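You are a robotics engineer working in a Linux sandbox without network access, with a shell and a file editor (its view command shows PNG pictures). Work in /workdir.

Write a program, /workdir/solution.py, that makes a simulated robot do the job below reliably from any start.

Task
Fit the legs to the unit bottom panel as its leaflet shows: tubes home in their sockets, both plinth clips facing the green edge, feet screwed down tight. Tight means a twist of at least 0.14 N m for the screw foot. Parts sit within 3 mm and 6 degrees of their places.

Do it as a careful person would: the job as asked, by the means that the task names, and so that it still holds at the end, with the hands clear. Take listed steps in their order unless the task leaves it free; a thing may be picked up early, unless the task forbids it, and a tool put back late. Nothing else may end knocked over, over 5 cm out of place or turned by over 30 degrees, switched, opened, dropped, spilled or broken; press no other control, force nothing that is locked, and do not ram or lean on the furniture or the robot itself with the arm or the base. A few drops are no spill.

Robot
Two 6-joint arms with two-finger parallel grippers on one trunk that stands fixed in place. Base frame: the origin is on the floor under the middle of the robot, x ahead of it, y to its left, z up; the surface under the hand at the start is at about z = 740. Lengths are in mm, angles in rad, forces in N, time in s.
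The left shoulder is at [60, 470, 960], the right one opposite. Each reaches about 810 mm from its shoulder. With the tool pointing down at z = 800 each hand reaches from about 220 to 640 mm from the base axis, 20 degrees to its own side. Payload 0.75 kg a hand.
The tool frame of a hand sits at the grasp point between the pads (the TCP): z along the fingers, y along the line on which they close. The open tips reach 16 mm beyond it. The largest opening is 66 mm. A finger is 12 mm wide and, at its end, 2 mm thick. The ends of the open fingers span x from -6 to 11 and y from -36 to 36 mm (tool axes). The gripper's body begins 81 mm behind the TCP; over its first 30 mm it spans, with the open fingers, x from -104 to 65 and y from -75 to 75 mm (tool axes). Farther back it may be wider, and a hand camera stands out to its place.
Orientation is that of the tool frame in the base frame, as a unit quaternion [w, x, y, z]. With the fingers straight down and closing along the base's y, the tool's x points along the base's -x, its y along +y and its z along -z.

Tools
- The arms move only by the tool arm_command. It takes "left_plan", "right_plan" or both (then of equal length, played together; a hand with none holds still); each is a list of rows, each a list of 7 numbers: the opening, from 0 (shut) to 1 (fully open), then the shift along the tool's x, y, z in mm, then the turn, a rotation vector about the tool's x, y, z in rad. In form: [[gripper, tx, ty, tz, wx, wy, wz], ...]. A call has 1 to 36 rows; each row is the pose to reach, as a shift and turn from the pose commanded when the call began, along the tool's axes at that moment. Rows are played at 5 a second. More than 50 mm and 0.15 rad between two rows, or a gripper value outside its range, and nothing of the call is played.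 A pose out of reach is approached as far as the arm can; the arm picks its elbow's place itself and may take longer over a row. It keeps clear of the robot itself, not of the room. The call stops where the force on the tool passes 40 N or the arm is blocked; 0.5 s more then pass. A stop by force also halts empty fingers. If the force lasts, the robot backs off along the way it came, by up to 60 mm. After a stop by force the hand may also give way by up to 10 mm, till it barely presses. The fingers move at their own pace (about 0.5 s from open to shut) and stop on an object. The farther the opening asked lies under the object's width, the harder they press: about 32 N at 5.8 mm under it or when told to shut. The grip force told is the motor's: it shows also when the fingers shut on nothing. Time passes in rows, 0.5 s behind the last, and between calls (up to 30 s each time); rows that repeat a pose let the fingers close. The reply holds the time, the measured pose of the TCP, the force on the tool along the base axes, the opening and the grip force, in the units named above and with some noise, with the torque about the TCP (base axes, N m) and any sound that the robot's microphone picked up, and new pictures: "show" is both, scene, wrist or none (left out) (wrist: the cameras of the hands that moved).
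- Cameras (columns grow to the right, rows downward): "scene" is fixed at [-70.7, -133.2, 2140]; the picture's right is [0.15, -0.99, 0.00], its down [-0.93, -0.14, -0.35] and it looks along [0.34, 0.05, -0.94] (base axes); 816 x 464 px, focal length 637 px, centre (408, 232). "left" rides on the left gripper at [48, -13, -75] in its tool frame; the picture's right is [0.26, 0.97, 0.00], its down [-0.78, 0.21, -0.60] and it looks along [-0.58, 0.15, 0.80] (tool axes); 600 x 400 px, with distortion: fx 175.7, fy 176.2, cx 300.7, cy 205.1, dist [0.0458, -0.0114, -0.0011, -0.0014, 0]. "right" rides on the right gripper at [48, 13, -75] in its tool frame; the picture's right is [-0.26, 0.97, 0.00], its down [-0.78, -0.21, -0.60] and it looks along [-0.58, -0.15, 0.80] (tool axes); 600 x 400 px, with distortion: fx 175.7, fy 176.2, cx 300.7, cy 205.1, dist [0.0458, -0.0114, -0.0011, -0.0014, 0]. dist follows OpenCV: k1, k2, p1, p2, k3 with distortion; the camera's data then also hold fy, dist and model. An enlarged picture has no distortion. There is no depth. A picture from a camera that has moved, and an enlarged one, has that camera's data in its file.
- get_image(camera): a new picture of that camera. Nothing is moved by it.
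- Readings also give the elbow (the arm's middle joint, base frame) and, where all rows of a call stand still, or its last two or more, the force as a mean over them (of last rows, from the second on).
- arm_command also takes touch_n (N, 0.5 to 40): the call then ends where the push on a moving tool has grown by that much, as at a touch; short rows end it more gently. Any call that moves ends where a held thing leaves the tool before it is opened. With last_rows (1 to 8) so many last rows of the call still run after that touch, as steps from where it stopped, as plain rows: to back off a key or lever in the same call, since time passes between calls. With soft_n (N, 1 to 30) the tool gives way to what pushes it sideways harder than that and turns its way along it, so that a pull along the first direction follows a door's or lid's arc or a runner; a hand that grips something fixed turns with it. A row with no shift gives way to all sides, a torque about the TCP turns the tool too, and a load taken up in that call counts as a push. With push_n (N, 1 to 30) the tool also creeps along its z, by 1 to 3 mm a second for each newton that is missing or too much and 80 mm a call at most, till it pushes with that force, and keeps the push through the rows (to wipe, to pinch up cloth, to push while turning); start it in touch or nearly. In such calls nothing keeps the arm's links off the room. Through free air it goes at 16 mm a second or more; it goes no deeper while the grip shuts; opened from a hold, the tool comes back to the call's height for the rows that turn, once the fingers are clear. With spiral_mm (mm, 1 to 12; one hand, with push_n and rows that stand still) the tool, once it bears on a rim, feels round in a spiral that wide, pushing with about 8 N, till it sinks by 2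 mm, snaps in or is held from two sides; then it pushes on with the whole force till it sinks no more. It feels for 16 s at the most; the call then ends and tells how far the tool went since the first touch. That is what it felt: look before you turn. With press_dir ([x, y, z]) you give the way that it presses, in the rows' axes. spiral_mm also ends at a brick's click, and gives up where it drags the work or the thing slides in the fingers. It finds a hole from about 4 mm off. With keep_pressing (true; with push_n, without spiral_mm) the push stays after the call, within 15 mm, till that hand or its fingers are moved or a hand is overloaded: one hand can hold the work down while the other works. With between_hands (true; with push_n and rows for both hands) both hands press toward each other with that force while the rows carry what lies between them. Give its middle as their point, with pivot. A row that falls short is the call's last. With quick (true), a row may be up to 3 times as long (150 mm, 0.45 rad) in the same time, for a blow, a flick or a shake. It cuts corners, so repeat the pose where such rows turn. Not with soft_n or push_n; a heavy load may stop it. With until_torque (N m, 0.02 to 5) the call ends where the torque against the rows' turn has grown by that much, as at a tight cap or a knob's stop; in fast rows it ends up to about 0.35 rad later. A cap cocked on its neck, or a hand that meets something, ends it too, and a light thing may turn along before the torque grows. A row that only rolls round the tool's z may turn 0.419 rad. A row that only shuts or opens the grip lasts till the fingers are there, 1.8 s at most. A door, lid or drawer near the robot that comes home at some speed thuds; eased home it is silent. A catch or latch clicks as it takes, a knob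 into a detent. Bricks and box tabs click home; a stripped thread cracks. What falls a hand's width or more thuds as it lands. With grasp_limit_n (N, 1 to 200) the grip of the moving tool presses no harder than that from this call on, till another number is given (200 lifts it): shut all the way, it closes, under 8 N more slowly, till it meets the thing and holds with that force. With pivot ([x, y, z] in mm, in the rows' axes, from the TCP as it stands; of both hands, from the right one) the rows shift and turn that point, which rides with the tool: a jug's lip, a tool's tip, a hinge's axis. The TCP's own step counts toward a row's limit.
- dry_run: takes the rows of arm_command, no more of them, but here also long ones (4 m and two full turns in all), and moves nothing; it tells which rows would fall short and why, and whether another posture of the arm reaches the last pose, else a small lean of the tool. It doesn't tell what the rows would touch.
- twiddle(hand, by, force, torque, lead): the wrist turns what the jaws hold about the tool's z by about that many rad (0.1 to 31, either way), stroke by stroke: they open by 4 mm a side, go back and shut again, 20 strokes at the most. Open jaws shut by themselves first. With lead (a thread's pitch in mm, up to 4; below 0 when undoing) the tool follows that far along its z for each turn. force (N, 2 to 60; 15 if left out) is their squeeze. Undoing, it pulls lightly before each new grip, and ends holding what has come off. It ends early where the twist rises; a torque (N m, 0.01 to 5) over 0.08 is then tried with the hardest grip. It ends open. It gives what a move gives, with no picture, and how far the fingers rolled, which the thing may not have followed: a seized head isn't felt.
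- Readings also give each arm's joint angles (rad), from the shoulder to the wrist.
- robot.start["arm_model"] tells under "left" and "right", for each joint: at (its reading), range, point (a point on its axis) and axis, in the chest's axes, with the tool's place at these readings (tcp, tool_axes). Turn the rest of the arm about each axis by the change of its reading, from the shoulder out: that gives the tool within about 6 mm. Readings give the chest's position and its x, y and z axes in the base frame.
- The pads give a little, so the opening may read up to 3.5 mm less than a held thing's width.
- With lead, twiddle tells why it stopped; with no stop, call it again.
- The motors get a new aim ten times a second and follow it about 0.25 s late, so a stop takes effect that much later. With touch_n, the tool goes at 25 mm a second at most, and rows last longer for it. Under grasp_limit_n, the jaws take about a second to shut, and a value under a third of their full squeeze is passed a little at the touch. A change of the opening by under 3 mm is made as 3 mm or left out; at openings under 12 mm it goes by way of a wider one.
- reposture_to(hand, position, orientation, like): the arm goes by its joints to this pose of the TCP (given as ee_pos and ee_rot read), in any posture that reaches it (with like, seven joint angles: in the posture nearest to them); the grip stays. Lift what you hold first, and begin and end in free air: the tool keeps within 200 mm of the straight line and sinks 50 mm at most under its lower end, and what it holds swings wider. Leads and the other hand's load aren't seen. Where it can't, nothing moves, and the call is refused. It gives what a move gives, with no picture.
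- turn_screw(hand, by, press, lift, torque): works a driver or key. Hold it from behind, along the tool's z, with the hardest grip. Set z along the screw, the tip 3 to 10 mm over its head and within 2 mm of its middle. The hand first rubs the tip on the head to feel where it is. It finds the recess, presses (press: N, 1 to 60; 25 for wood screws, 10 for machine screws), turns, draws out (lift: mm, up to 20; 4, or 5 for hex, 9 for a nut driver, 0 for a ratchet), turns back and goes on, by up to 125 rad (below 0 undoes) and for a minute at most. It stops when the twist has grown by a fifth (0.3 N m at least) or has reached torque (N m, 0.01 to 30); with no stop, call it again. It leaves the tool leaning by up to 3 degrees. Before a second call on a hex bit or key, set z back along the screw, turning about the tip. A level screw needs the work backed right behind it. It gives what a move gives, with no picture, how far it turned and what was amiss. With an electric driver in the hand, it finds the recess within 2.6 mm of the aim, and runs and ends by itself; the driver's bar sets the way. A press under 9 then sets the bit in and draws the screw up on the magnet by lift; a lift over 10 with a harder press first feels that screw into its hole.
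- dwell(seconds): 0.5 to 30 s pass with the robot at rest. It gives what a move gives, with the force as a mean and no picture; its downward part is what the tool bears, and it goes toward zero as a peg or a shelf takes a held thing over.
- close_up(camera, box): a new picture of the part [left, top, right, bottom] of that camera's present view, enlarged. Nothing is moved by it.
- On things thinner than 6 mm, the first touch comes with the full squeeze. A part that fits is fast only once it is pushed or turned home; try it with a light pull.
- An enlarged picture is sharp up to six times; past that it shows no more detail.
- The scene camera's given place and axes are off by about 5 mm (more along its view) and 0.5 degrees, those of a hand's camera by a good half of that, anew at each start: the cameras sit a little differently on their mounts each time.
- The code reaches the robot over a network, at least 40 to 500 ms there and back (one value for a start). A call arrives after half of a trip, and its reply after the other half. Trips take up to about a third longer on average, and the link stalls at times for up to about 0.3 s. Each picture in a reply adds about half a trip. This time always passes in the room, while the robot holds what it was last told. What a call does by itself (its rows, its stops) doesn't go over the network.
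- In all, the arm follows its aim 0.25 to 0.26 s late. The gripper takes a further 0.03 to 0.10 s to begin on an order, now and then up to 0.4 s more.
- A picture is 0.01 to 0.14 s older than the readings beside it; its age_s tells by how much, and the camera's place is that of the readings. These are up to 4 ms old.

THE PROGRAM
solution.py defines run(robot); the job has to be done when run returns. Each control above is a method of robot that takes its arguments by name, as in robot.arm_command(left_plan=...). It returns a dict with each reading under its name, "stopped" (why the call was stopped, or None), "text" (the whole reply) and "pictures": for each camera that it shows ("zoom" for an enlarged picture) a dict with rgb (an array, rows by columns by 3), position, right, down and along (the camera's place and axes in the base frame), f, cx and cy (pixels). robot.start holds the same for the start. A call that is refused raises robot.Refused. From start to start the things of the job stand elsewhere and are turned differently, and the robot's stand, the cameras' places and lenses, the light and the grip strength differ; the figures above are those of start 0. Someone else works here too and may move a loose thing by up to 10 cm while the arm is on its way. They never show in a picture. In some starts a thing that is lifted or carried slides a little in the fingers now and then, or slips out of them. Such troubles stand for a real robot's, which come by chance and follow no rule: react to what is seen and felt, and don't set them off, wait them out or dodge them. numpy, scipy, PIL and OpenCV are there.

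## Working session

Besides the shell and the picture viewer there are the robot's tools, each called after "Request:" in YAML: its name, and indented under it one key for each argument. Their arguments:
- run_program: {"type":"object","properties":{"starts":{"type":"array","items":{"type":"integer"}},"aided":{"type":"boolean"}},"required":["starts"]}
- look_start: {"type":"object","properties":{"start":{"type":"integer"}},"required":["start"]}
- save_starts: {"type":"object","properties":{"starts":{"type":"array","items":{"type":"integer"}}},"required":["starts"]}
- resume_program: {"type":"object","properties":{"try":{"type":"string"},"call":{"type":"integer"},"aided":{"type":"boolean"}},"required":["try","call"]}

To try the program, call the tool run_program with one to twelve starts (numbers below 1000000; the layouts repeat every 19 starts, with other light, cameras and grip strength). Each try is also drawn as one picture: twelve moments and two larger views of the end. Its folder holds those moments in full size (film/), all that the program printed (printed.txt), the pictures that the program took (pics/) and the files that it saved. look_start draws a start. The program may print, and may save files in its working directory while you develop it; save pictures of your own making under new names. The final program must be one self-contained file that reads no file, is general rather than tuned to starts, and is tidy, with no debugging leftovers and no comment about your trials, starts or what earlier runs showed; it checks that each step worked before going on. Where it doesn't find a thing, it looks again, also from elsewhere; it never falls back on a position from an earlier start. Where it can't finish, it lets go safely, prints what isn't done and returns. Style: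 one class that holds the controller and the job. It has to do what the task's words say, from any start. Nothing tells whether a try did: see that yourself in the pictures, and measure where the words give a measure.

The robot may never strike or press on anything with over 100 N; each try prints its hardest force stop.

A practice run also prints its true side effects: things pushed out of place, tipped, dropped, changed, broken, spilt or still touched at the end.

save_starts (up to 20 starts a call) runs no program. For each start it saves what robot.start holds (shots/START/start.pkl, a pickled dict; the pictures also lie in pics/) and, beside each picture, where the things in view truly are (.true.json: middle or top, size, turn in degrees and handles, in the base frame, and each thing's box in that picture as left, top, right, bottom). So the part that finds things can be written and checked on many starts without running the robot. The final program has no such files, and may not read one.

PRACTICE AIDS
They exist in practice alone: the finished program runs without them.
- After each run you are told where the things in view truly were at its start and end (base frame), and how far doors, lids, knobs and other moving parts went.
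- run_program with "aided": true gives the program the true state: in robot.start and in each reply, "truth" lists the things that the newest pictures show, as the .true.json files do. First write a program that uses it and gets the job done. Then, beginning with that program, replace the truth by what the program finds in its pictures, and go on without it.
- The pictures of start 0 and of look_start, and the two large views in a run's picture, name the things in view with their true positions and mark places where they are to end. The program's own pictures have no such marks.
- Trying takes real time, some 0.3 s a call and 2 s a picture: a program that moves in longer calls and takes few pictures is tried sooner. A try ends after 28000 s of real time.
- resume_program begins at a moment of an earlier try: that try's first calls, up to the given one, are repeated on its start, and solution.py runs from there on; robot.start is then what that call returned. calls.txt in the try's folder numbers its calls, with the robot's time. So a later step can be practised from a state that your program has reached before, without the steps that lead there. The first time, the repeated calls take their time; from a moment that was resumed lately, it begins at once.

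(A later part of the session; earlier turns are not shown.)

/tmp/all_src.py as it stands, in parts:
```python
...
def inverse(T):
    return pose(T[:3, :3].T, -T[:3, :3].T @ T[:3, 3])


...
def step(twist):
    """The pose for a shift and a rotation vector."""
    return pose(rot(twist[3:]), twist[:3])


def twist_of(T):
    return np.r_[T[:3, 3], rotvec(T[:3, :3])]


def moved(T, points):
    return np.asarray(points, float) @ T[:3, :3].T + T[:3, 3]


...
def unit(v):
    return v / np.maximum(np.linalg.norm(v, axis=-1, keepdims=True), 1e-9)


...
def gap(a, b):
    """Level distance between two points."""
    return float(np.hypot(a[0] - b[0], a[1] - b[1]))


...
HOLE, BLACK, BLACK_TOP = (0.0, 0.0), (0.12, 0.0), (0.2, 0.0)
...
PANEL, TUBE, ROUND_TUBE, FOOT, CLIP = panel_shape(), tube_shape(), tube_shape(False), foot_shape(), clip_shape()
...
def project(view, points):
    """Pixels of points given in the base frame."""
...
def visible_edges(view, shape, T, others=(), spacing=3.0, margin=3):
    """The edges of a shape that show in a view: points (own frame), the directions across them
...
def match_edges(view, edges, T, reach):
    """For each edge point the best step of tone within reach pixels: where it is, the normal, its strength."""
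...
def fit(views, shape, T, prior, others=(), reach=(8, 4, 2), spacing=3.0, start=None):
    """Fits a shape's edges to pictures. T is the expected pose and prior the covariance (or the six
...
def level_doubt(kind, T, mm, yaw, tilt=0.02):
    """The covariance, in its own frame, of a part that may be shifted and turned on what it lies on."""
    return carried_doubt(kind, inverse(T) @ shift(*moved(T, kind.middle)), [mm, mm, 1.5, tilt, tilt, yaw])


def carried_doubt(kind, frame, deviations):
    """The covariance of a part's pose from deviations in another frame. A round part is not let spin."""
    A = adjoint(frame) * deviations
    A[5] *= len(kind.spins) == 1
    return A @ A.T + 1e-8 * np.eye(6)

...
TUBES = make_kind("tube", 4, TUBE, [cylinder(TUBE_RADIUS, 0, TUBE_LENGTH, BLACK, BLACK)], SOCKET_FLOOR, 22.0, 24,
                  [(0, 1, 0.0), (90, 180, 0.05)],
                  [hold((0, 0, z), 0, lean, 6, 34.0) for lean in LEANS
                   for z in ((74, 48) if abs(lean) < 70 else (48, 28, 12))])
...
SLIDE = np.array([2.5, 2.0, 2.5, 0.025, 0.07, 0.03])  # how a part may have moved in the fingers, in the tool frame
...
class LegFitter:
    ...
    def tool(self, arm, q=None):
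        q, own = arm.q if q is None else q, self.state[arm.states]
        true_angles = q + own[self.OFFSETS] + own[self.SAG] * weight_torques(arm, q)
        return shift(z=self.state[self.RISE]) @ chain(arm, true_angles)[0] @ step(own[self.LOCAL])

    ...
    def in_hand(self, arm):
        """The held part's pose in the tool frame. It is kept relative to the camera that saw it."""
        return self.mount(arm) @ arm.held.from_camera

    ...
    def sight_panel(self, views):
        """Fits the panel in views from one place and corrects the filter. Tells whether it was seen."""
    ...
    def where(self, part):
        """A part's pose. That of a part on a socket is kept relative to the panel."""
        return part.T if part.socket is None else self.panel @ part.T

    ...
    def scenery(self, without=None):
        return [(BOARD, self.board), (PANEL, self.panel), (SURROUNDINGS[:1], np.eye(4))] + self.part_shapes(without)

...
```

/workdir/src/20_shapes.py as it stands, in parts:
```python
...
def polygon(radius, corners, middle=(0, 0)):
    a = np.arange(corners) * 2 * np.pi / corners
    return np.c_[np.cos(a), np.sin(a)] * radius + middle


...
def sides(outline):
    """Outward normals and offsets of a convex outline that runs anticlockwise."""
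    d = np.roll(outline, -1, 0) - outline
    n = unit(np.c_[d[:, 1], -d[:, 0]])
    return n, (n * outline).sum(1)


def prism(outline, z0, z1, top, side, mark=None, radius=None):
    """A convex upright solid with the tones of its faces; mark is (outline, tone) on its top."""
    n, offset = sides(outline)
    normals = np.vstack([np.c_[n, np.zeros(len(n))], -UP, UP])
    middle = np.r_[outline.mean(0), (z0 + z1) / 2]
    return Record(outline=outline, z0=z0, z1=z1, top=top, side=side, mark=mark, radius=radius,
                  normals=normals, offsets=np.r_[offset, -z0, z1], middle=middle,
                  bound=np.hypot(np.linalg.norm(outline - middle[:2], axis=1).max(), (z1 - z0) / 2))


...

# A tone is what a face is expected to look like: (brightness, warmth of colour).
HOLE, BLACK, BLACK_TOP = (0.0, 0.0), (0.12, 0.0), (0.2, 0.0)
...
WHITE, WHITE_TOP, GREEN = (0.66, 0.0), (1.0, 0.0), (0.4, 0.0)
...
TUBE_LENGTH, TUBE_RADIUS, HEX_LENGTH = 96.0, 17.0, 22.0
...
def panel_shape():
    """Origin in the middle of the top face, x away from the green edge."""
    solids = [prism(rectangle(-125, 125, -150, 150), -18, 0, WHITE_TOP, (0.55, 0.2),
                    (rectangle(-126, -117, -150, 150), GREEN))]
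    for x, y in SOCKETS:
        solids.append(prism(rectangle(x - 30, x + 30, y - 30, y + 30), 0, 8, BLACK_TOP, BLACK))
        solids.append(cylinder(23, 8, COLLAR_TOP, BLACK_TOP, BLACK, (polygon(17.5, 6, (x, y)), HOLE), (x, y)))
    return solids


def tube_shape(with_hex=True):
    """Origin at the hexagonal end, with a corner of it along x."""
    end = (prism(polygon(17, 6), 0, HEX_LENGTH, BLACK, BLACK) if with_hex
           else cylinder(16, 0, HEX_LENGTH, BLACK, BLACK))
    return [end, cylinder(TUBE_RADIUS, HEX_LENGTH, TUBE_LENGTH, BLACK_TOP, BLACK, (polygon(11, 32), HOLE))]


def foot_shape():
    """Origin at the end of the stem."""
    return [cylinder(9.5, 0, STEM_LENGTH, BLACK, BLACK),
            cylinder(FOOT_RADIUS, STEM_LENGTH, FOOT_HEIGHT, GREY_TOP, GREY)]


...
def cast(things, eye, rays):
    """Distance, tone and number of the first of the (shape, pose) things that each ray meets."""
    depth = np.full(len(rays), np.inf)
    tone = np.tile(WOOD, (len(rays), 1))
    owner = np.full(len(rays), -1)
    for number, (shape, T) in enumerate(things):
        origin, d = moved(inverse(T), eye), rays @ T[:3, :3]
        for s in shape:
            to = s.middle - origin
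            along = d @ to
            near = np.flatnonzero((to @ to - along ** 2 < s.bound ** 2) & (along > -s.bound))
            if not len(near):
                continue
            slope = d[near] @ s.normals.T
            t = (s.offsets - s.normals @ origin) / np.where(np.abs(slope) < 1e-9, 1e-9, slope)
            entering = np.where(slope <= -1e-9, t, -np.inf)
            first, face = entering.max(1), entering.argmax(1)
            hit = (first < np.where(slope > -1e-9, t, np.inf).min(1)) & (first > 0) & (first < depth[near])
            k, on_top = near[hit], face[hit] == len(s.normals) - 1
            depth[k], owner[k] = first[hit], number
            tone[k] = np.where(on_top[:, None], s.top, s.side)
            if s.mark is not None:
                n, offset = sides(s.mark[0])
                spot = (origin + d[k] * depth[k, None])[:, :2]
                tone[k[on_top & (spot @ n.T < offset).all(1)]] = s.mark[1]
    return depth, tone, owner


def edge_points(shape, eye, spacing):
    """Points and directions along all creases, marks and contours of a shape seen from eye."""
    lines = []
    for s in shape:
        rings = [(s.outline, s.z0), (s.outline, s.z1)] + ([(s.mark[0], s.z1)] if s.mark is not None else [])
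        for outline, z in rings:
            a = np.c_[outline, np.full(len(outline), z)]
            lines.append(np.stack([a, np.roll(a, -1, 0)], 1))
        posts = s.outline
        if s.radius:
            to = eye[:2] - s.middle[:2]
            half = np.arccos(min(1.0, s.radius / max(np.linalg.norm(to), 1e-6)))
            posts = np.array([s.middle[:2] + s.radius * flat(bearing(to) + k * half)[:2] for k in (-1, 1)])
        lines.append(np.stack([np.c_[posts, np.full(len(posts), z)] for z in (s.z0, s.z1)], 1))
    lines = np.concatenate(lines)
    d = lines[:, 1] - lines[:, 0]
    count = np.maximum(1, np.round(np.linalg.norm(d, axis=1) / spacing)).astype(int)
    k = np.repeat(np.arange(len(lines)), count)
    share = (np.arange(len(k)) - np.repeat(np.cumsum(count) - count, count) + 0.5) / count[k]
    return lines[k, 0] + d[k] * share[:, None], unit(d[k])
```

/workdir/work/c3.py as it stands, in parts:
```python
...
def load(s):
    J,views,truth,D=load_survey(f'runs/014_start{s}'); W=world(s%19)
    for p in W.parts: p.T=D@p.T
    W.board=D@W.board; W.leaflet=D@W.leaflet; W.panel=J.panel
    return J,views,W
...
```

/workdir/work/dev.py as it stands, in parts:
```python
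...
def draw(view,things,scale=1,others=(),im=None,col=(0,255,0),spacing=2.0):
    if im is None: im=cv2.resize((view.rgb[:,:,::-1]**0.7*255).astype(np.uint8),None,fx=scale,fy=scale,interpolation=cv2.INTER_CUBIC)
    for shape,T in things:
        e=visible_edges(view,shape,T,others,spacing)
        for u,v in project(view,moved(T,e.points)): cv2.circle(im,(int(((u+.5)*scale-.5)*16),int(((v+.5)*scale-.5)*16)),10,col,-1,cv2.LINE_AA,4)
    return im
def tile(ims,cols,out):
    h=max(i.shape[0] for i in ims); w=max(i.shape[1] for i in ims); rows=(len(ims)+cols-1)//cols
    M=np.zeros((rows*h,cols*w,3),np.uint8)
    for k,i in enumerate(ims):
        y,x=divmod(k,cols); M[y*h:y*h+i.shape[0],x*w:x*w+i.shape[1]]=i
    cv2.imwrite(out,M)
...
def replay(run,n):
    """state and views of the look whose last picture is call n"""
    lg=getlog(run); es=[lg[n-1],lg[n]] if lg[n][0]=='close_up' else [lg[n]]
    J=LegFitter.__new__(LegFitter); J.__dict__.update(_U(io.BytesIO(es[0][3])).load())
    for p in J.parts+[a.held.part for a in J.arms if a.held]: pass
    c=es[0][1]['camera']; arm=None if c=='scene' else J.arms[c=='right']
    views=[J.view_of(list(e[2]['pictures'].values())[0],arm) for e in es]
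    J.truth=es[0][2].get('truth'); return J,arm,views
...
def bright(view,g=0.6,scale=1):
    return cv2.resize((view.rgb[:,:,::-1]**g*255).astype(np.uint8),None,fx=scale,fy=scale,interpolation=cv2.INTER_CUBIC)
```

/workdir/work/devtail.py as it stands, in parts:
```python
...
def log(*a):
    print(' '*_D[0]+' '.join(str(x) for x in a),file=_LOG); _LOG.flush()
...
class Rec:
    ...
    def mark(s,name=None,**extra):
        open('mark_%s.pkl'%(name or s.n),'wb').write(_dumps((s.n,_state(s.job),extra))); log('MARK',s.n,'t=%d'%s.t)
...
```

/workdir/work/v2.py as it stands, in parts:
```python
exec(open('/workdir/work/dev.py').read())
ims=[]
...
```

View /workdir/work/a.png

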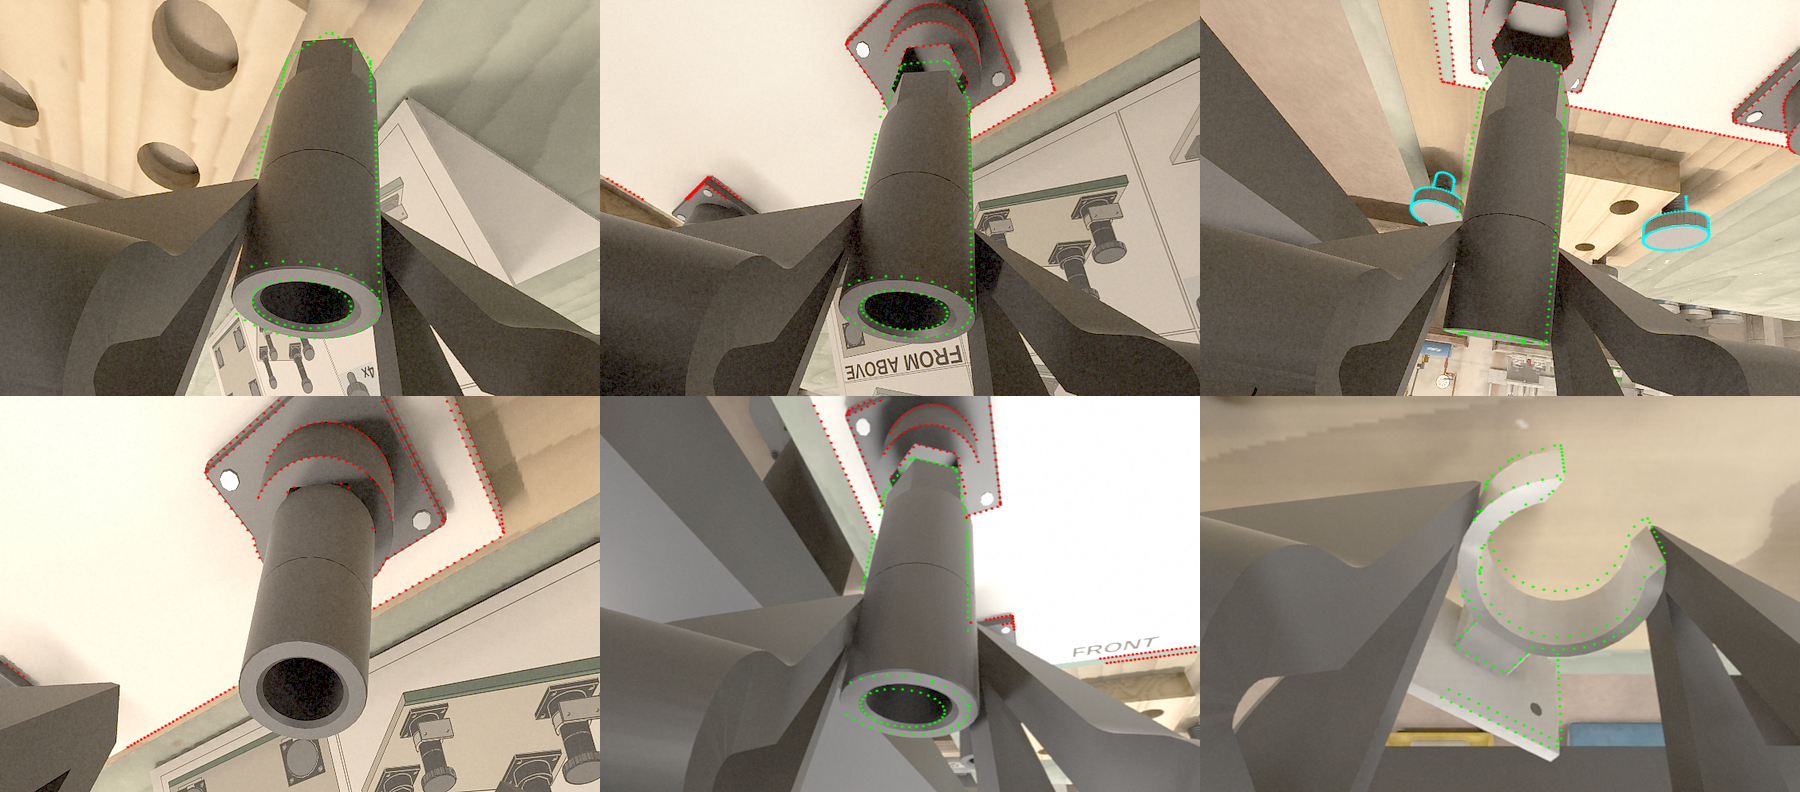

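```bash
cd /workdir && cat > work/v3.py <<'EOF'
exec(open('/workdir/work/dev.py').read())
ims=[]
for a in sys.argv[1:]:
    run,n=a.split(':'); J,arm,views=replay(run,int(n)); J.sight_panel(views); z=views[-1]
    p=arm.held.part; T=J.tool(arm)@J.in_hand(arm)
    prior=carried_doubt(p.kind,inverse(J.in_hand(arm)),SLIDE); prior[5,5]=.3**2
    rng=np.random.default_rng(0); L=np.linalg.cholesky(prior)
    fs=[fit([z],TUBE,T,prior,J.scenery(p),(16,10,6,3,2),1.5,T@step(.6*L@rng.standard_normal(6))) for k in range(16)]
    print(sorted([round(f.share,2) for f in fs])[::-1]); f=max(fs,key=lambda f:f.share)
    px=project(z,moved(f.T,p.kind.corners)); lo=np.maximum(px.min(0)-20,0).astype(int); hi=(px.max(0)+20).astype(int)
    im=draw(z,[(TUBE,f.T)],3,im=bright(z,0.5,3),others=J.scenery(p),spacing=2.5)
    ims.append(im[lo[1]*3:hi[1]*3,lo[0]*3:hi[0]*3])
tile(ims,4,'work/a.png')
EOF
python3 work/v3.py 015_start0:103 015_start0:106 015_start0:68 015_start14:100; grep -o '"name": "leg tube"[^}]*' shots/0/pics/*scene.true.json | head -1
```

```text
[np.float64(0.76), np.float64(0.76), np.float64(0.76), np.float64(0.76), np.float64(0.76), np.float64(0.75), np.float64(0.75), np.float64(0.66), np.float64(0.65), np.float64(0.65), np.float64(0.64), np.float64(0.64), np.float64(0.62), np.float64(0.62), np.float64(0.61), np.float64(0.58)]
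[np.float64(0.67), np.float64(0.67), np.float64(0.67), np.float64(0.64), np.float64(0.64), np.float64(0.64), np.float64(0.64), np.float64(0.64), np.float64(0.64), np.float64(0.64), np.float64(0.64), np.float64(0.64), np.float64(0.64), np.float64(0.64), np.float64(0.64), np.float64(0.63)]
[np.float64(0.89), np.float64(0.85), np.float64(0.84), np.float64(0.84), np.float64(0.84), np.float64(0.84), np.float64(0.84), np.float64(0.83), np.float64(0.83), np.float64(0.82), np.float64(0.81), np.float64(0.81), np.float64(0.8), np.float64(0.8), np.float64(0.8), np.float64(0.68)]
[np.float64(0.75), np.float64(0.75), np.float64(0.75), np.float64(0.75), np.float64(0.75), np.float64(0.74), np.float64(0.74), np.float64(0.74), np.float64(0.74), np.float64(0.74), np.float64(0.74), np.float64(0.74), np.float64(0.74), np.float64(0.74), np.float64(0.73), np.float64(0.73)]
"name": "leg tube", "centre": [542.0, 307.0, 797.0], "size": [34.0, 34.0, 96.0], "yaw": 64.0, "tilt": 0, "foot_top_z": [749.0, 845.0], "box": [250, 142, 269, 163]
```

View /workdir/work/a.png

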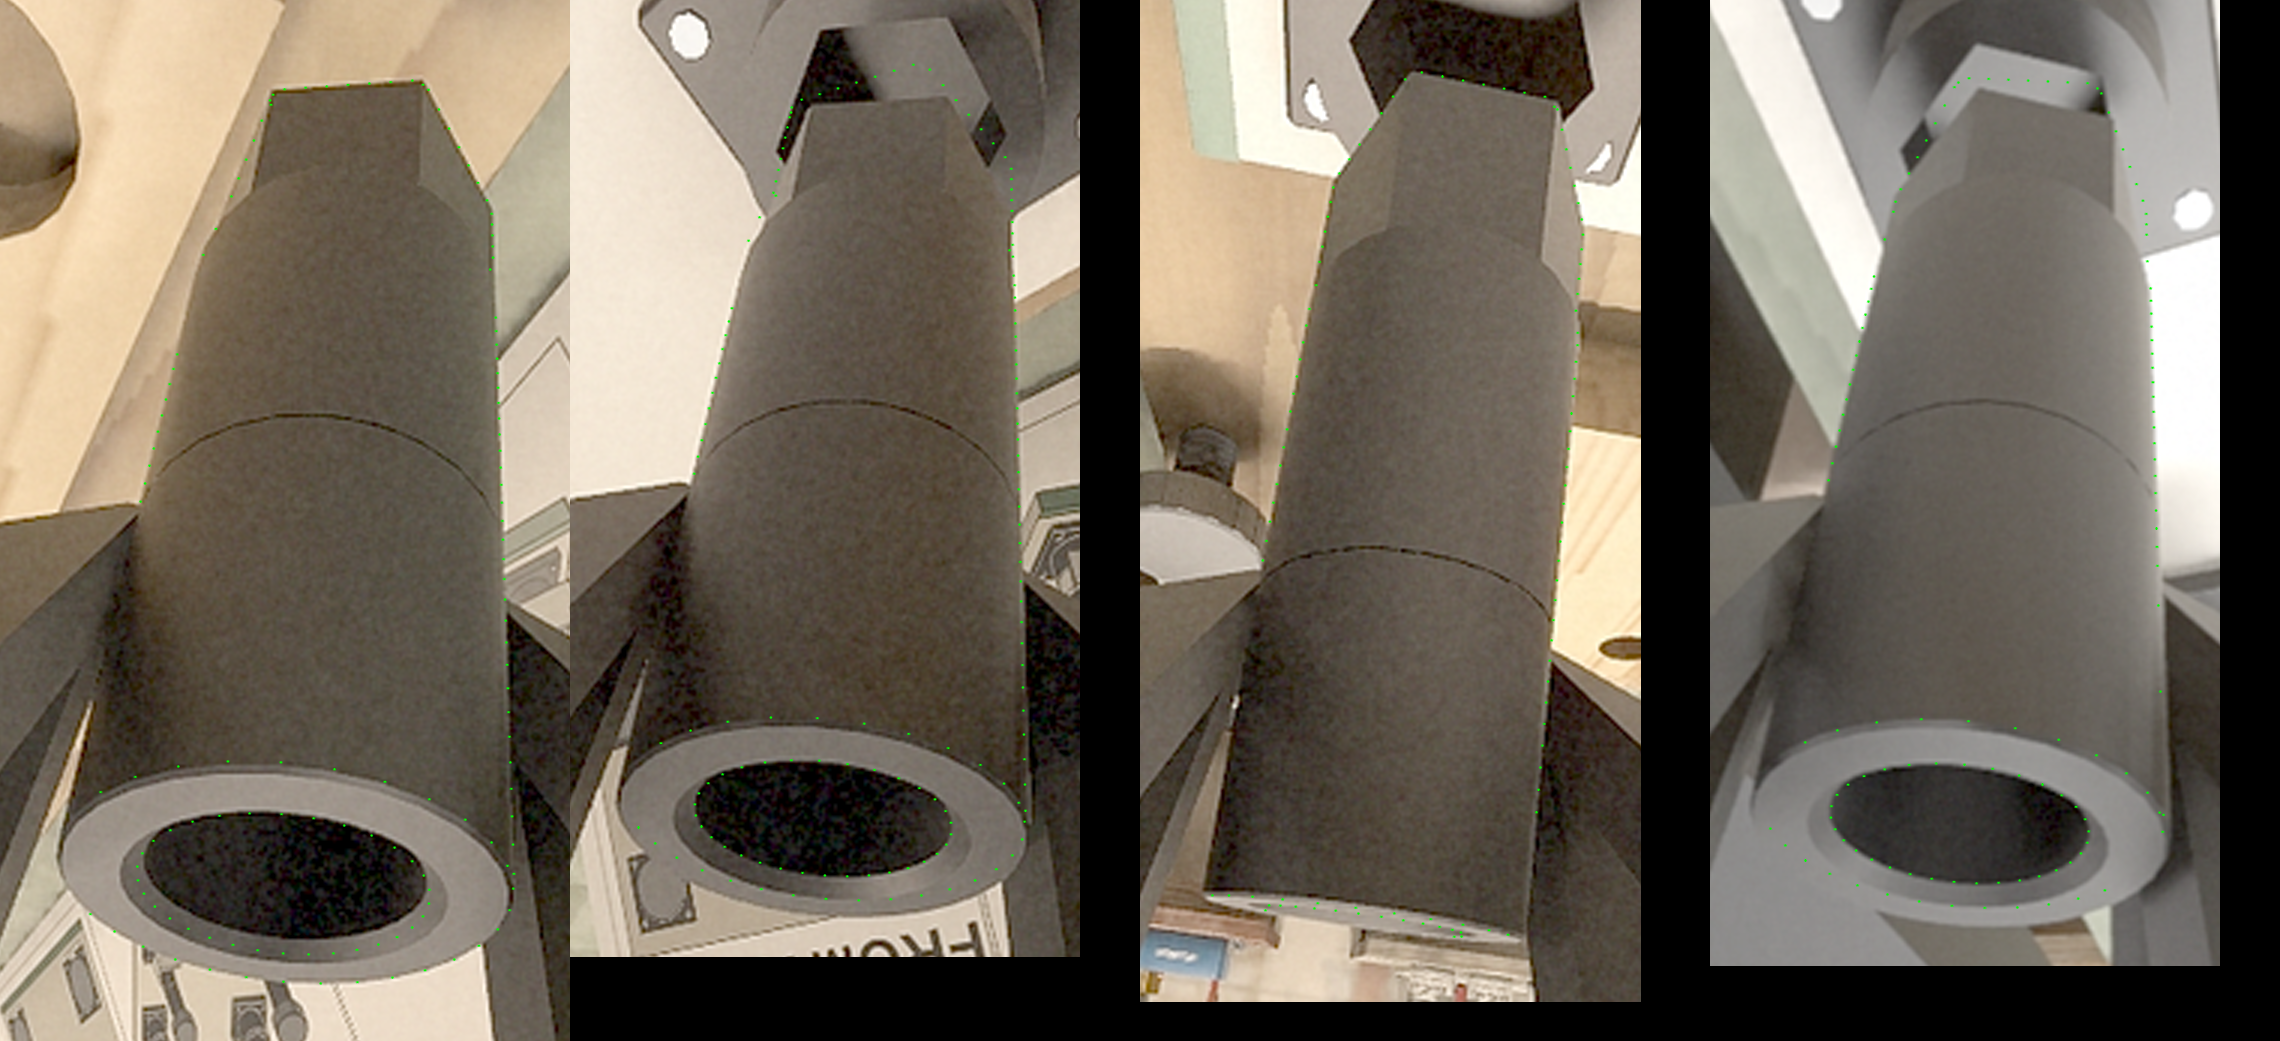

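```bash
cd /workdir && cat > work/ed.py <<'EOF'
def edit(p,pairs):
    p='/workdir/'+p; s=open(p).read()
    for a,b in pairs:
        assert s.count(a)==1,(p,a,s.count(a))
        s=s.replace(a,b)
    open(p,'w').write(s)
def swap(p,a,b,new):
    """replace from marker a up to marker b (None: the end)"""
    p='/workdir/'+p; s=open(p).read(); i=s.index(a); j=len(s) if b is None else s.index(b,i+1)
    open(p,'w').write(s[:i]+new+s[j:])
EOF
python3 - <<'EOF'
exec(open('/workdir/work/ed.py').read())
swap('src/20_shapes.py','def prism(','# A tone is','''def prism(outline, z0, z1, top, side, mark=None, radius=None, bevel=0.0):
    """A convex upright solid with the tones of its faces. mark is (outline, tone, depth) of a patch or a hole in
    its top. A round one may have a bevel round its top."""
    n, offset = sides(outline)
    middle = np.r_[outline.mean(0), (z0 + z1) / 2]
    planes = [np.c_[n, 0 * offset, offset], [[0, 0, -1, -z0], [0, 0, 1, z1]]]
    rings = [(outline, z0), (outline, z1 - bevel)] + ([(mark[0], z1 - mark[2])] if mark else [])
    if bevel:
        planes.insert(0, np.c_[n, 1 + 0 * offset, offset + z1 - bevel])
        rings.append((outline - bevel * unit(outline - middle[:2]), z1))
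    planes = np.vstack(planes)
    return Record(outline=outline, z0=z0, z1=z1, top=top, side=side, mark=mark, radius=radius, rings=rings,
                  normals=planes[:, :3], offsets=planes[:, 3], middle=middle,
                  bound=np.hypot(np.linalg.norm(outline - middle[:2], axis=1).max(), (z1 - z0) / 2))


def cylinder(radius, z0, z1, top, side, mark=None, middle=(0, 0), bevel=0.0):
    return prism(polygon(radius, 32, middle), z0, z1, top, side, mark, radius, bevel)


''')
edit('src/20_shapes.py',[("-150, 150), GREEN))]","-150, 150), GREEN, 0))]"),("(polygon(17.5, 6, (x, y)), HOLE)","(polygon(17.5, 6, (x, y)), HOLE, 0)"),
("BLACK_TOP, BLACK, (polygon(11, 32), HOLE))]","BLACK_TOP, BLACK, (polygon(10, 32), HOLE, 2.0),\n                          bevel=0.5)]"),
("spot = (origin + d[k] * depth[k, None])[:, :2]","spot = (origin + d[k] * (depth[k] + s.mark[2] / np.maximum(-d[k, 2], 0.05))[:, None])[:, :2]"),
('''        rings = [(s.outline, s.z0), (s.outline, s.z1)] + ([(s.mark[0], s.z1)] if s.mark is not None else [])
        for outline, z in rings:''','''        for outline, z in s.rings:''')])
EOF
cat > work/g1.py <<'EOF'
# gathers tube close-ups: (view, T, others, kind of look)
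exec(open('/workdir/work/dev.py').read())
import re
data=[]
for run in ('015_start0','015_start14','015_start3'):
    lines=open('/workdir/runs/%s/log.txt'%run).read().split('\n')
    for i,l in enumerate(lines):
        m=re.match(r' *#(\d+) panel',l)
        if not m: continue
        n=int(m.group(1)); nxt=lines[i+1].split()
        if 'hex' in lines[i+2] or nxt[:2]==['refit','tube']:
            J,arm,views=replay(run,n); J.sight_panel(views); z=views[-1]
            if arm.held: p=arm.held.part; T=J.tool(arm)@J.in_hand(arm); prior=carried_doubt(p.kind,inverse(J.in_hand(arm)),SLIDE)
            else:
                p=min([p for p in J.parts if p.kind is TUBES],key=lambda p:np.linalg.norm(project(z,moved(J.where(p),p.kind.middle))-z.size/2)); T=J.where(p); prior=level_doubt(TUBES,T,4,.1,.005)
            prior[5,5]=.3**2; rng=np.random.default_rng(0); L=np.linalg.cholesky(prior); oth=J.scenery(p)
            fs=[fit([z],TUBE,T,prior,oth,(16,8,4,2),1.5,T@step(.5*L@rng.standard_normal(6))) for k in range(10)]
            f=max(fs,key=lambda f:f.share); z.arm=None; print(run,n,bool(arm.held),p.socket,round(f.share,2),flush=True)
            data.append((z,T,prior,f.T,[o for o in oth if gap(o[1][:3,3],T[:3,3])<200 or len(o[0]) in(1,3,9)],bool(arm.held),p.socket))
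pickle.dump(data,open('/tmp/tubes.pkl','wb'))
EOF
python3 work/g1.py | awk '{printf "%s:%s:%s ", $2,substr($3,1,1) $4,$5}'
```

```text
23:FNone:0.63 28:TNone:0.58 37:FNone:0.54 41:FNone:0.66 46:TNone:0.85 56:F3:0.78 60:FNone:0.78 65:TNone:0.86 93:F1:0.84 96:FNone:0.69 103:TNone:0.76 122:F2:0.74 125:FNone:0.8 130:TNone:0.74 140:F0:0.8 23:FNone:0.88 28:TNone:0.9 40:F1:0.88 43:FNone:0.84 48:TNone:0.68 60:F3:0.76 63:FNone:0.8 68:TNone:0.73 89:F0:0.77 92:FNone:0.49 97:TNone:0.71 123:F2:0.85 23:FNone:0.67 28:TNone:0.52 37:FNone:0.53 41:FNone:0.73 46:TNone:0.81 59:F3:0.77 63:FNone:0.68 69:TNone:0.9 80:F1:0.77 83:FNone:0.74 88:TNone:0.77 100:F2:0.82 103:FNone:0.72 108:TNone:0.71 126:F0:0.81 
```

```bash
cd /workdir && cat > work/g2.py <<'EOF'
exec(open('/workdir/work/dev.py').read())
data=pickle.load(open('/tmp/tubes.pkl','rb'))
def shape(p):
    return [prism(polygon(p['rh'],6),0,p['hl'],BLACK,BLACK), cylinder(p['R'],p['hl'],p['L'],BLACK_TOP,BLACK,(polygon(p['rb'],32),HOLE,p['db']),bevel=p['bv'])]
poses=[d[3] for d in data]
def score(p,keep=False):
    sh=shape(p); tot=[]
    for k,(z,T,prior,_,oth,held,sock) in enumerate(data):
        f=fit([z],sh,T,prior,oth,(3,2),2.0,poses[k]); e=visible_edges(z,sh,f.T,oth,1.0)
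        tg,nm,st=match_edges(z,e,f.T,3); miss=((tg-project(z,moved(f.T,e.points)))*nm).sum(1)
        tot.append(np.mean(np.exp(-miss**2/2/.8**2)*np.clip(st/.1,0,1)))
        if keep: poses[k]=f.T
    return np.mean(tot)
p=dict(rh=17,hl=22,R=17,L=96,rb=10,db=2,bv=.5); best=score(p,True); print(best,flush=True)
for it,g in enumerate((1,.6,.3)):
    for k,d in dict(rb=.5,db=.8,bv=.4,rh=.4,R=.25,L=.8,hl=2).items():
        for s in (1,-1):
            n=0
            while True:
                q=dict(p); q[k]=round(p[k]+s*d*g,2)
                if q[k]<=0: break
                sc=score(q)
                if sc<=best: break
                p=q; best=score(p,True); n+=1
            if n: break
    print(p,round(best,3),flush=True)
EOF
time python3 work/g2.py
```

```text
0.5948996313609367
{'rh': 17, 'hl': 18, 'R': 17.25, 'L': 96, 'rb': 11.0, 'db': 2, 'bv': 0.1} 0.694
{'rh': 17.24, 'hl': 18, 'R': 17.4, 'L': 96.48, 'rb': 11.0, 'db': 1.52, 'bv': 0.34} 0.747
{'rh': 17.6, 'hl': 18, 'R': 17.4, 'L': 96.72, 'rb': 11.0, 'db': 1.52, 'bv': 0.34} 0.757
real	0m41.481s
user	0m41.421s
sys	0m0.240s
```

```bash
cd /workdir && cat > work/g3.py <<'EOF'
exec(open('/workdir/work/g2.py').read().split("p=dict(rh=17")[0])
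p={'rh': 17.3, 'hl': 18, 'R': 17.3, 'L': 96, 'rb': 11.0, 'db': 1.5, 'bv': 0.35}
print(score(p,True),score(p,True)); sh=shape(p); ims=[]
for k in (4,7,10,5,16,20,17,9):
    z,T,prior,_,oth,held,sock=data[k]; F=poses[k]; print(k,held,sock,twist_of(inverse(T)@F)*[1,1,1,57,57,57])
    px=project(z,moved(F,TUBES.corners)); lo=np.maximum(px.min(0)-10,0).astype(int); hi=(px.max(0)+10).astype(int)
    im=bright(z,0.45,2); draw(z,[(sh,F)],2,im=im,others=oth,spacing=2.0)
    for h in (18,22,50,55):
        for u,v in project(z,moved(F,np.c_[polygon(17.3,24),np.full(24,h)])): cv2.circle(im,(int((u+.5)*2),int((v+.5)*2)),1,(0,0,255) if h in (18,50) else (255,0,0),-1)
    ims.append(im[lo[1]*2:hi[1]*2,lo[0]*2:hi[0]*2])
tile(ims,4,'work/a.png')
EOF
python3 work/g3.py
```

```text
0.7436246566084496 0.7455762908902462
4 True None [  0.38  -1.32  -0.15  -0.19   1.19 -15.66]
7 True None [-0.81  0.32  0.9   0.86  2.08  6.01]
10 True None [-1.07  0.61 -0.21  1.45  0.83 33.89]
5 False 3 [ 1.93 -1.67 -2.53  0.09 -0.11  6.11]
16 True None [-0.72  0.23  1.16  0.8   2.41 12.24]
20 False 3 [-0.47 -2.4  -2.76 -0.01  0.08 -1.24]
17 False 1 [ 1.08 -3.46 -2.45 -0.16  0.05 -6.58]
9 False None [-0.92 -2.76 -0.1  -0.12  0.5   7.74]
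```

View /workdir/work/a.png

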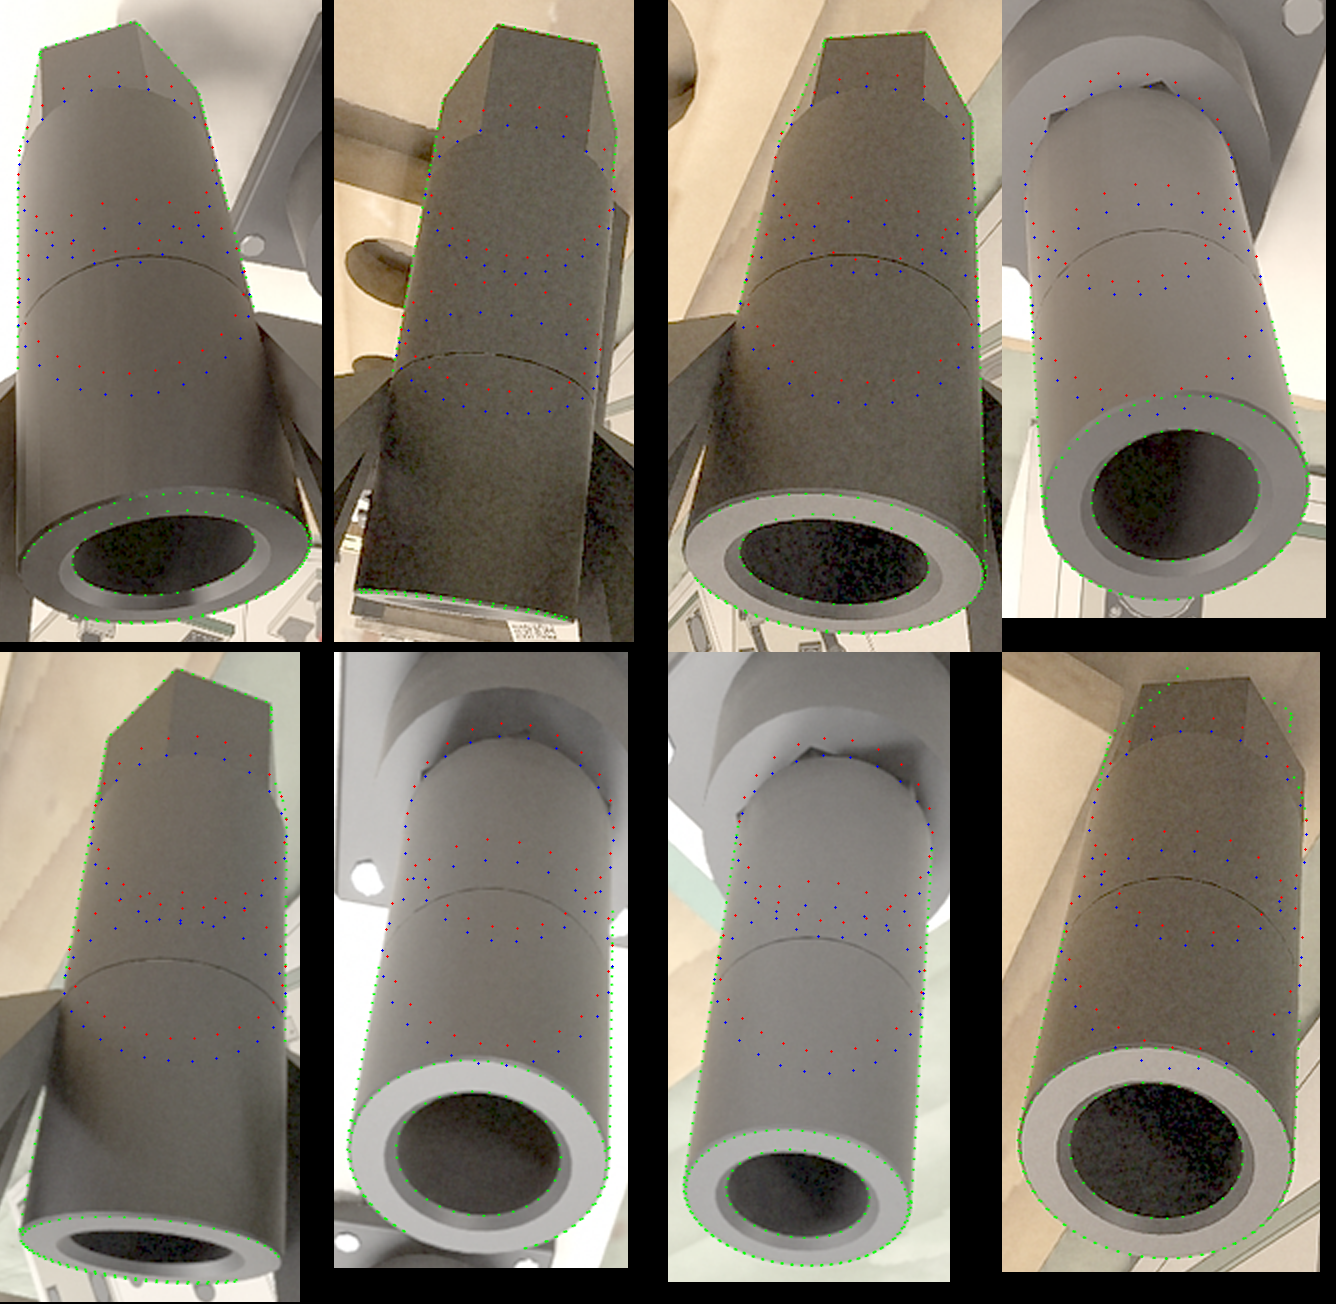

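```bash
cd /workdir && sed -i "s/prism(polygon(p\['rh'\],6),0,p\['hl'\]/prism(polygon(p['rh'],6),p['z0'],p['hl']/; s/^p=dict(rh=17,hl=22,R=17,L=96,rb=10,db=2,bv=.5); best=score(p,True)/p=dict(rh=17,hl=22,R=17,L=96,rb=10.8,db=1.5,bv=.35,z0=1.5); score(p,True); score(p,True); best=score(p,True)/; s/dict(rb=.5,db=.8,bv=.4,rh=.4,R=.25,L=.8,hl=2)/dict(z0=.6,rb=.3,db=.5,bv=.3,rh=.3)/" work/g2.py && cat >> work/g2.py <<'EOF'
print('seated z',np.round([(inverse(d[4][1][1])@F)[2,3] for d,F in zip(data,poses) if d[6] is not None],1))
print('standing z',np.round([F[2,3] for d,F in zip(data,poses) if d[6] is None and not d[5]],1))
EOF
python3 work/g2.py
```

```text
0.7316657532628457
{'rh': 17, 'hl': 22, 'R': 17, 'L': 96, 'rb': 10.8, 'db': 1.5, 'bv': 0.35, 'z0': 0.9} 0.733
{'rh': 17, 'hl': 22, 'R': 17, 'L': 96, 'rb': 10.8, 'db': 1.5, 'bv': 0.35, 'z0': 0.9} 0.733
{'rh': 17.09, 'hl': 22, 'R': 17, 'L': 96, 'rb': 10.71, 'db': 1.5, 'bv': 0.35, 'z0': 1.08} 0.738
seated z [7.5 7.6 8.2 7.3 7.1 6.8 7.5 7.7 7.4 7.7 8.1 7.6]
standing z [749.4 767.1 767.  748.5 750.  749.3 746.3 749.  748.4 748.4 749.7 766.7 766.6 745.5 747.9 748.8]
```

```bash
cd /workdir && python3 - <<'EOF'
exec(open('/workdir/work/ed.py').read())
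swap('src/20_shapes.py','    end = (prism(polygon(17, 6)','\n\ndef foot_shape','''    end = (prism(polygon(17, 6), 1, HEX_LENGTH, BLACK, BLACK) if with_hex
           else cylinder(15.8, 1, HEX_LENGTH, BLACK, BLACK))
    bore = (polygon(10.75, 32), HOLE, 1.5)
    return [end, cylinder(TUBE_RADIUS, HEX_LENGTH, TUBE_LENGTH, BLACK_TOP, BLACK, bore, bevel=0.4)]
''')
EOF
cat > work/g4.py <<'EOF'
exec(open('/workdir/work/dev.py').read())
ims=[]
for a in sys.argv[1:]:
    run,n=a.split(':'); J,arm,views=replay(run,int(n)); J.sight_panel(views); z=views[-1]
    if arm.held: p=arm.held.part; T=J.tool(arm)@J.in_hand(arm); prior=carried_doubt(p.kind,inverse(J.in_hand(arm)),SLIDE)
    else:
        p=min([p for p in J.parts if p.kind is not TUBES],key=lambda p:np.linalg.norm(project(z,moved(J.where(p),p.kind.middle))-z.size/2)); T=J.where(p); prior=level_doubt(p.kind,T,4,.1,.02)
    rng=np.random.default_rng(0); L=np.linalg.cholesky(prior); sh=p.kind.shape
    fs=[fit([z],sh,T,prior,J.scenery(p),(16,10,6,3,2),1.5,T@step(.7*L@rng.standard_normal(6))) for k in range(10)]
    f=max(fs,key=lambda f:f.share); print(np.array(sorted([f.share for f in fs])[::-1]),twist_of(inverse(T)@f.T)*[1,1,1,57,57,57])
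    px=project(z,moved(f.T,p.kind.corners)); lo=np.maximum(px.min(0)-10,0).astype(int); hi=(px.max(0)+10).astype(int)
    im=draw(z,[(sh,f.T)],2,im=bright(z,0.8,2),others=J.scenery(p),spacing=1.5,col=(0,0,255))
    ims.append(im[lo[1]*2:hi[1]*2,lo[0]*2:hi[0]*2])
tile(ims,3,'work/a.png')
EOF
python3 work/g4.py 015_start14:152 015_start14:147 015_start14:132 015_start14:143 015_start0:148 015_start3:138
```

```text
[0.42 0.42 0.42 0.42 0.42 0.29 0.23 0.23 0.15 0.13] [-0.99 -0.21  1.89 -1.    2.05 -0.67]Traceback (most recent call last):
  File "/workdir/work/g4.py", line 4, in <module>
    run,n=a.split(':'); J,arm,views=replay(run,int(n)); J.sight_panel(views); z=views[-1]
                                    ~~~~~~^^^^^^^^^^^^
  File "<string>", line 59, in replay
TypeError: a bytes-like object is required, not 'bool'
```

View /workdir/work/a.png

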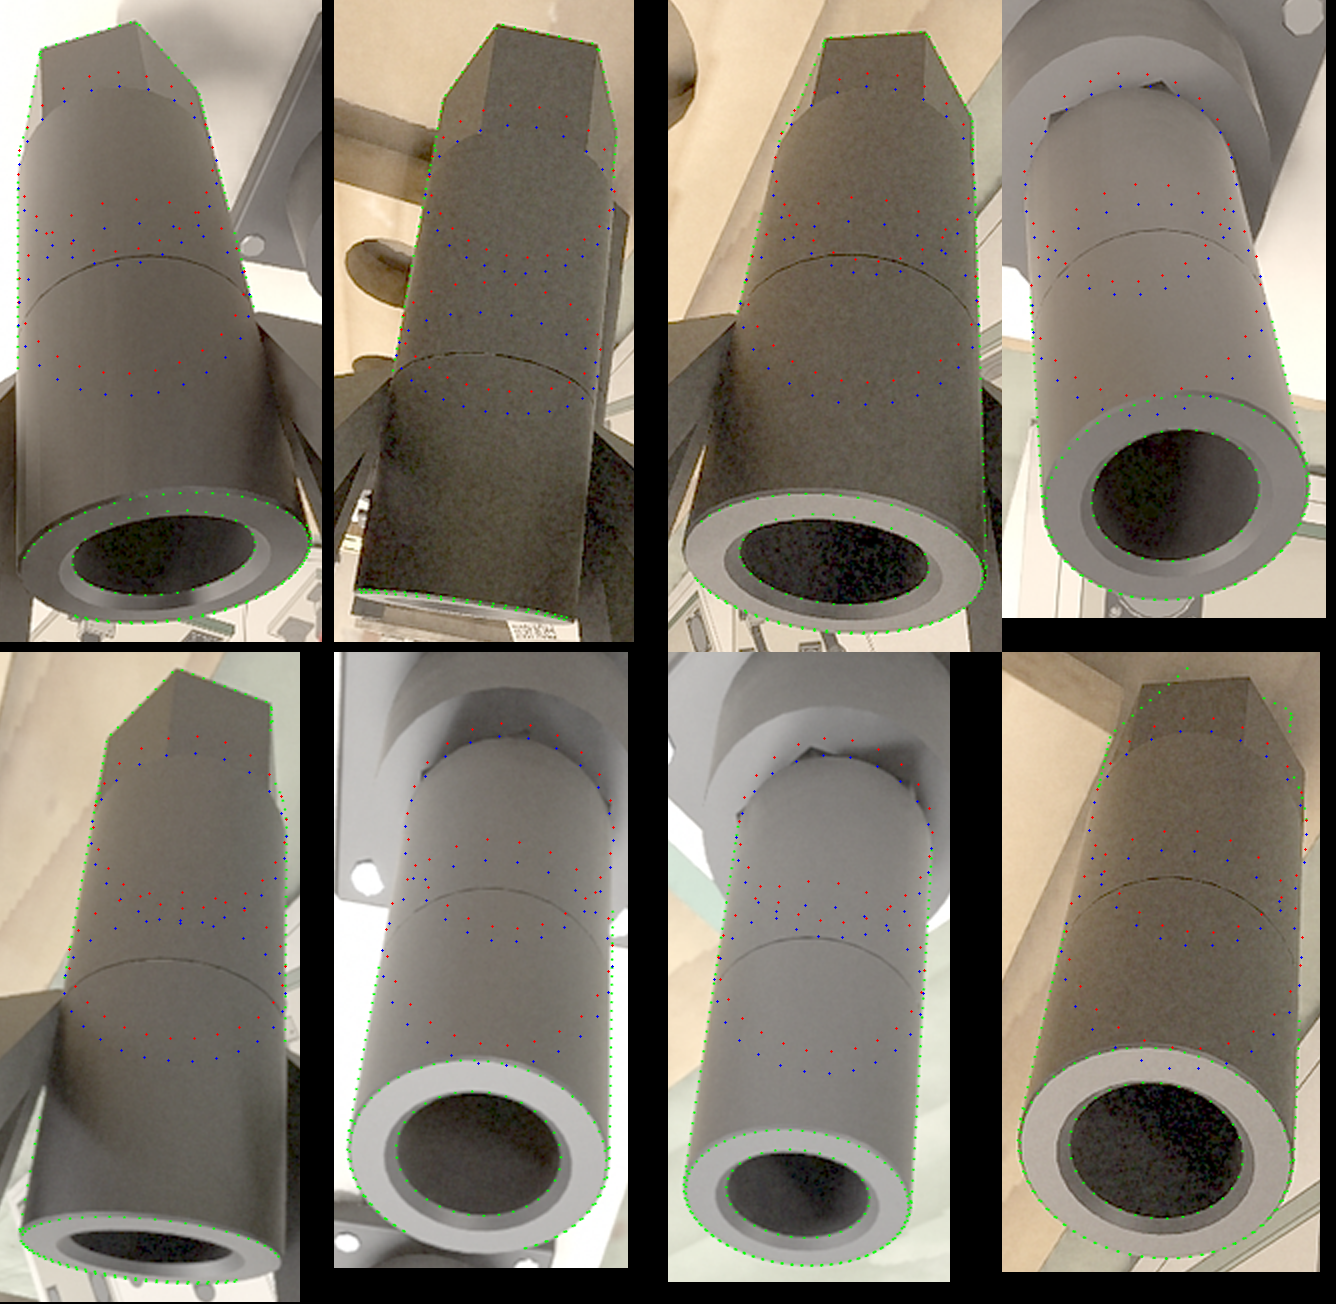

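```bash
cd /workdir && sed -i 's/    lg=getlog(run); es=/    lg=getlog(run)\n    while not lg[n][3]: n-=1\n    es=/' work/dev.py && python3 work/g4.py 015_start14:152 015_start14:147 015_start14:132 015_start14:143 015_start0:148 015_start3:138
```

```text
[0.42 0.42 0.42 0.42 0.42 0.29 0.23 0.23 0.15 0.13] [-0.99 -0.21  1.89 -1.    2.05 -0.67]
[0.83 0.83 0.83 0.83 0.83 0.34 0.24 0.18 0.09 0.07] [-3.71  2.97  3.96 -0.93  0.45  0.9 ]
[0.63 0.63 0.63 0.63 0.63 0.63 0.63 0.63 0.63 0.11] [-2.52  1.54  2.01 -0.76  3.21  1.8 ]
[0.71 0.71 0.71 0.71 0.71 0.71 0.71 0.71 0.71 0.7 ] [ 1.1  -0.11 -0.63 -0.72  0.52  0.55]
[0.57 0.57 0.57 0.56 0.56 0.56 0.56 0.35 0.34 0.31] [ 0.39  3.13  0.94  3.38  0.42 -0.65]
[0.69 0.69 0.69 0.69 0.69 0.69 0.69 0.69 0.69 0.67] [ 0.01 -1.43 -0.49 -0.62  0.51 -0.41]
```

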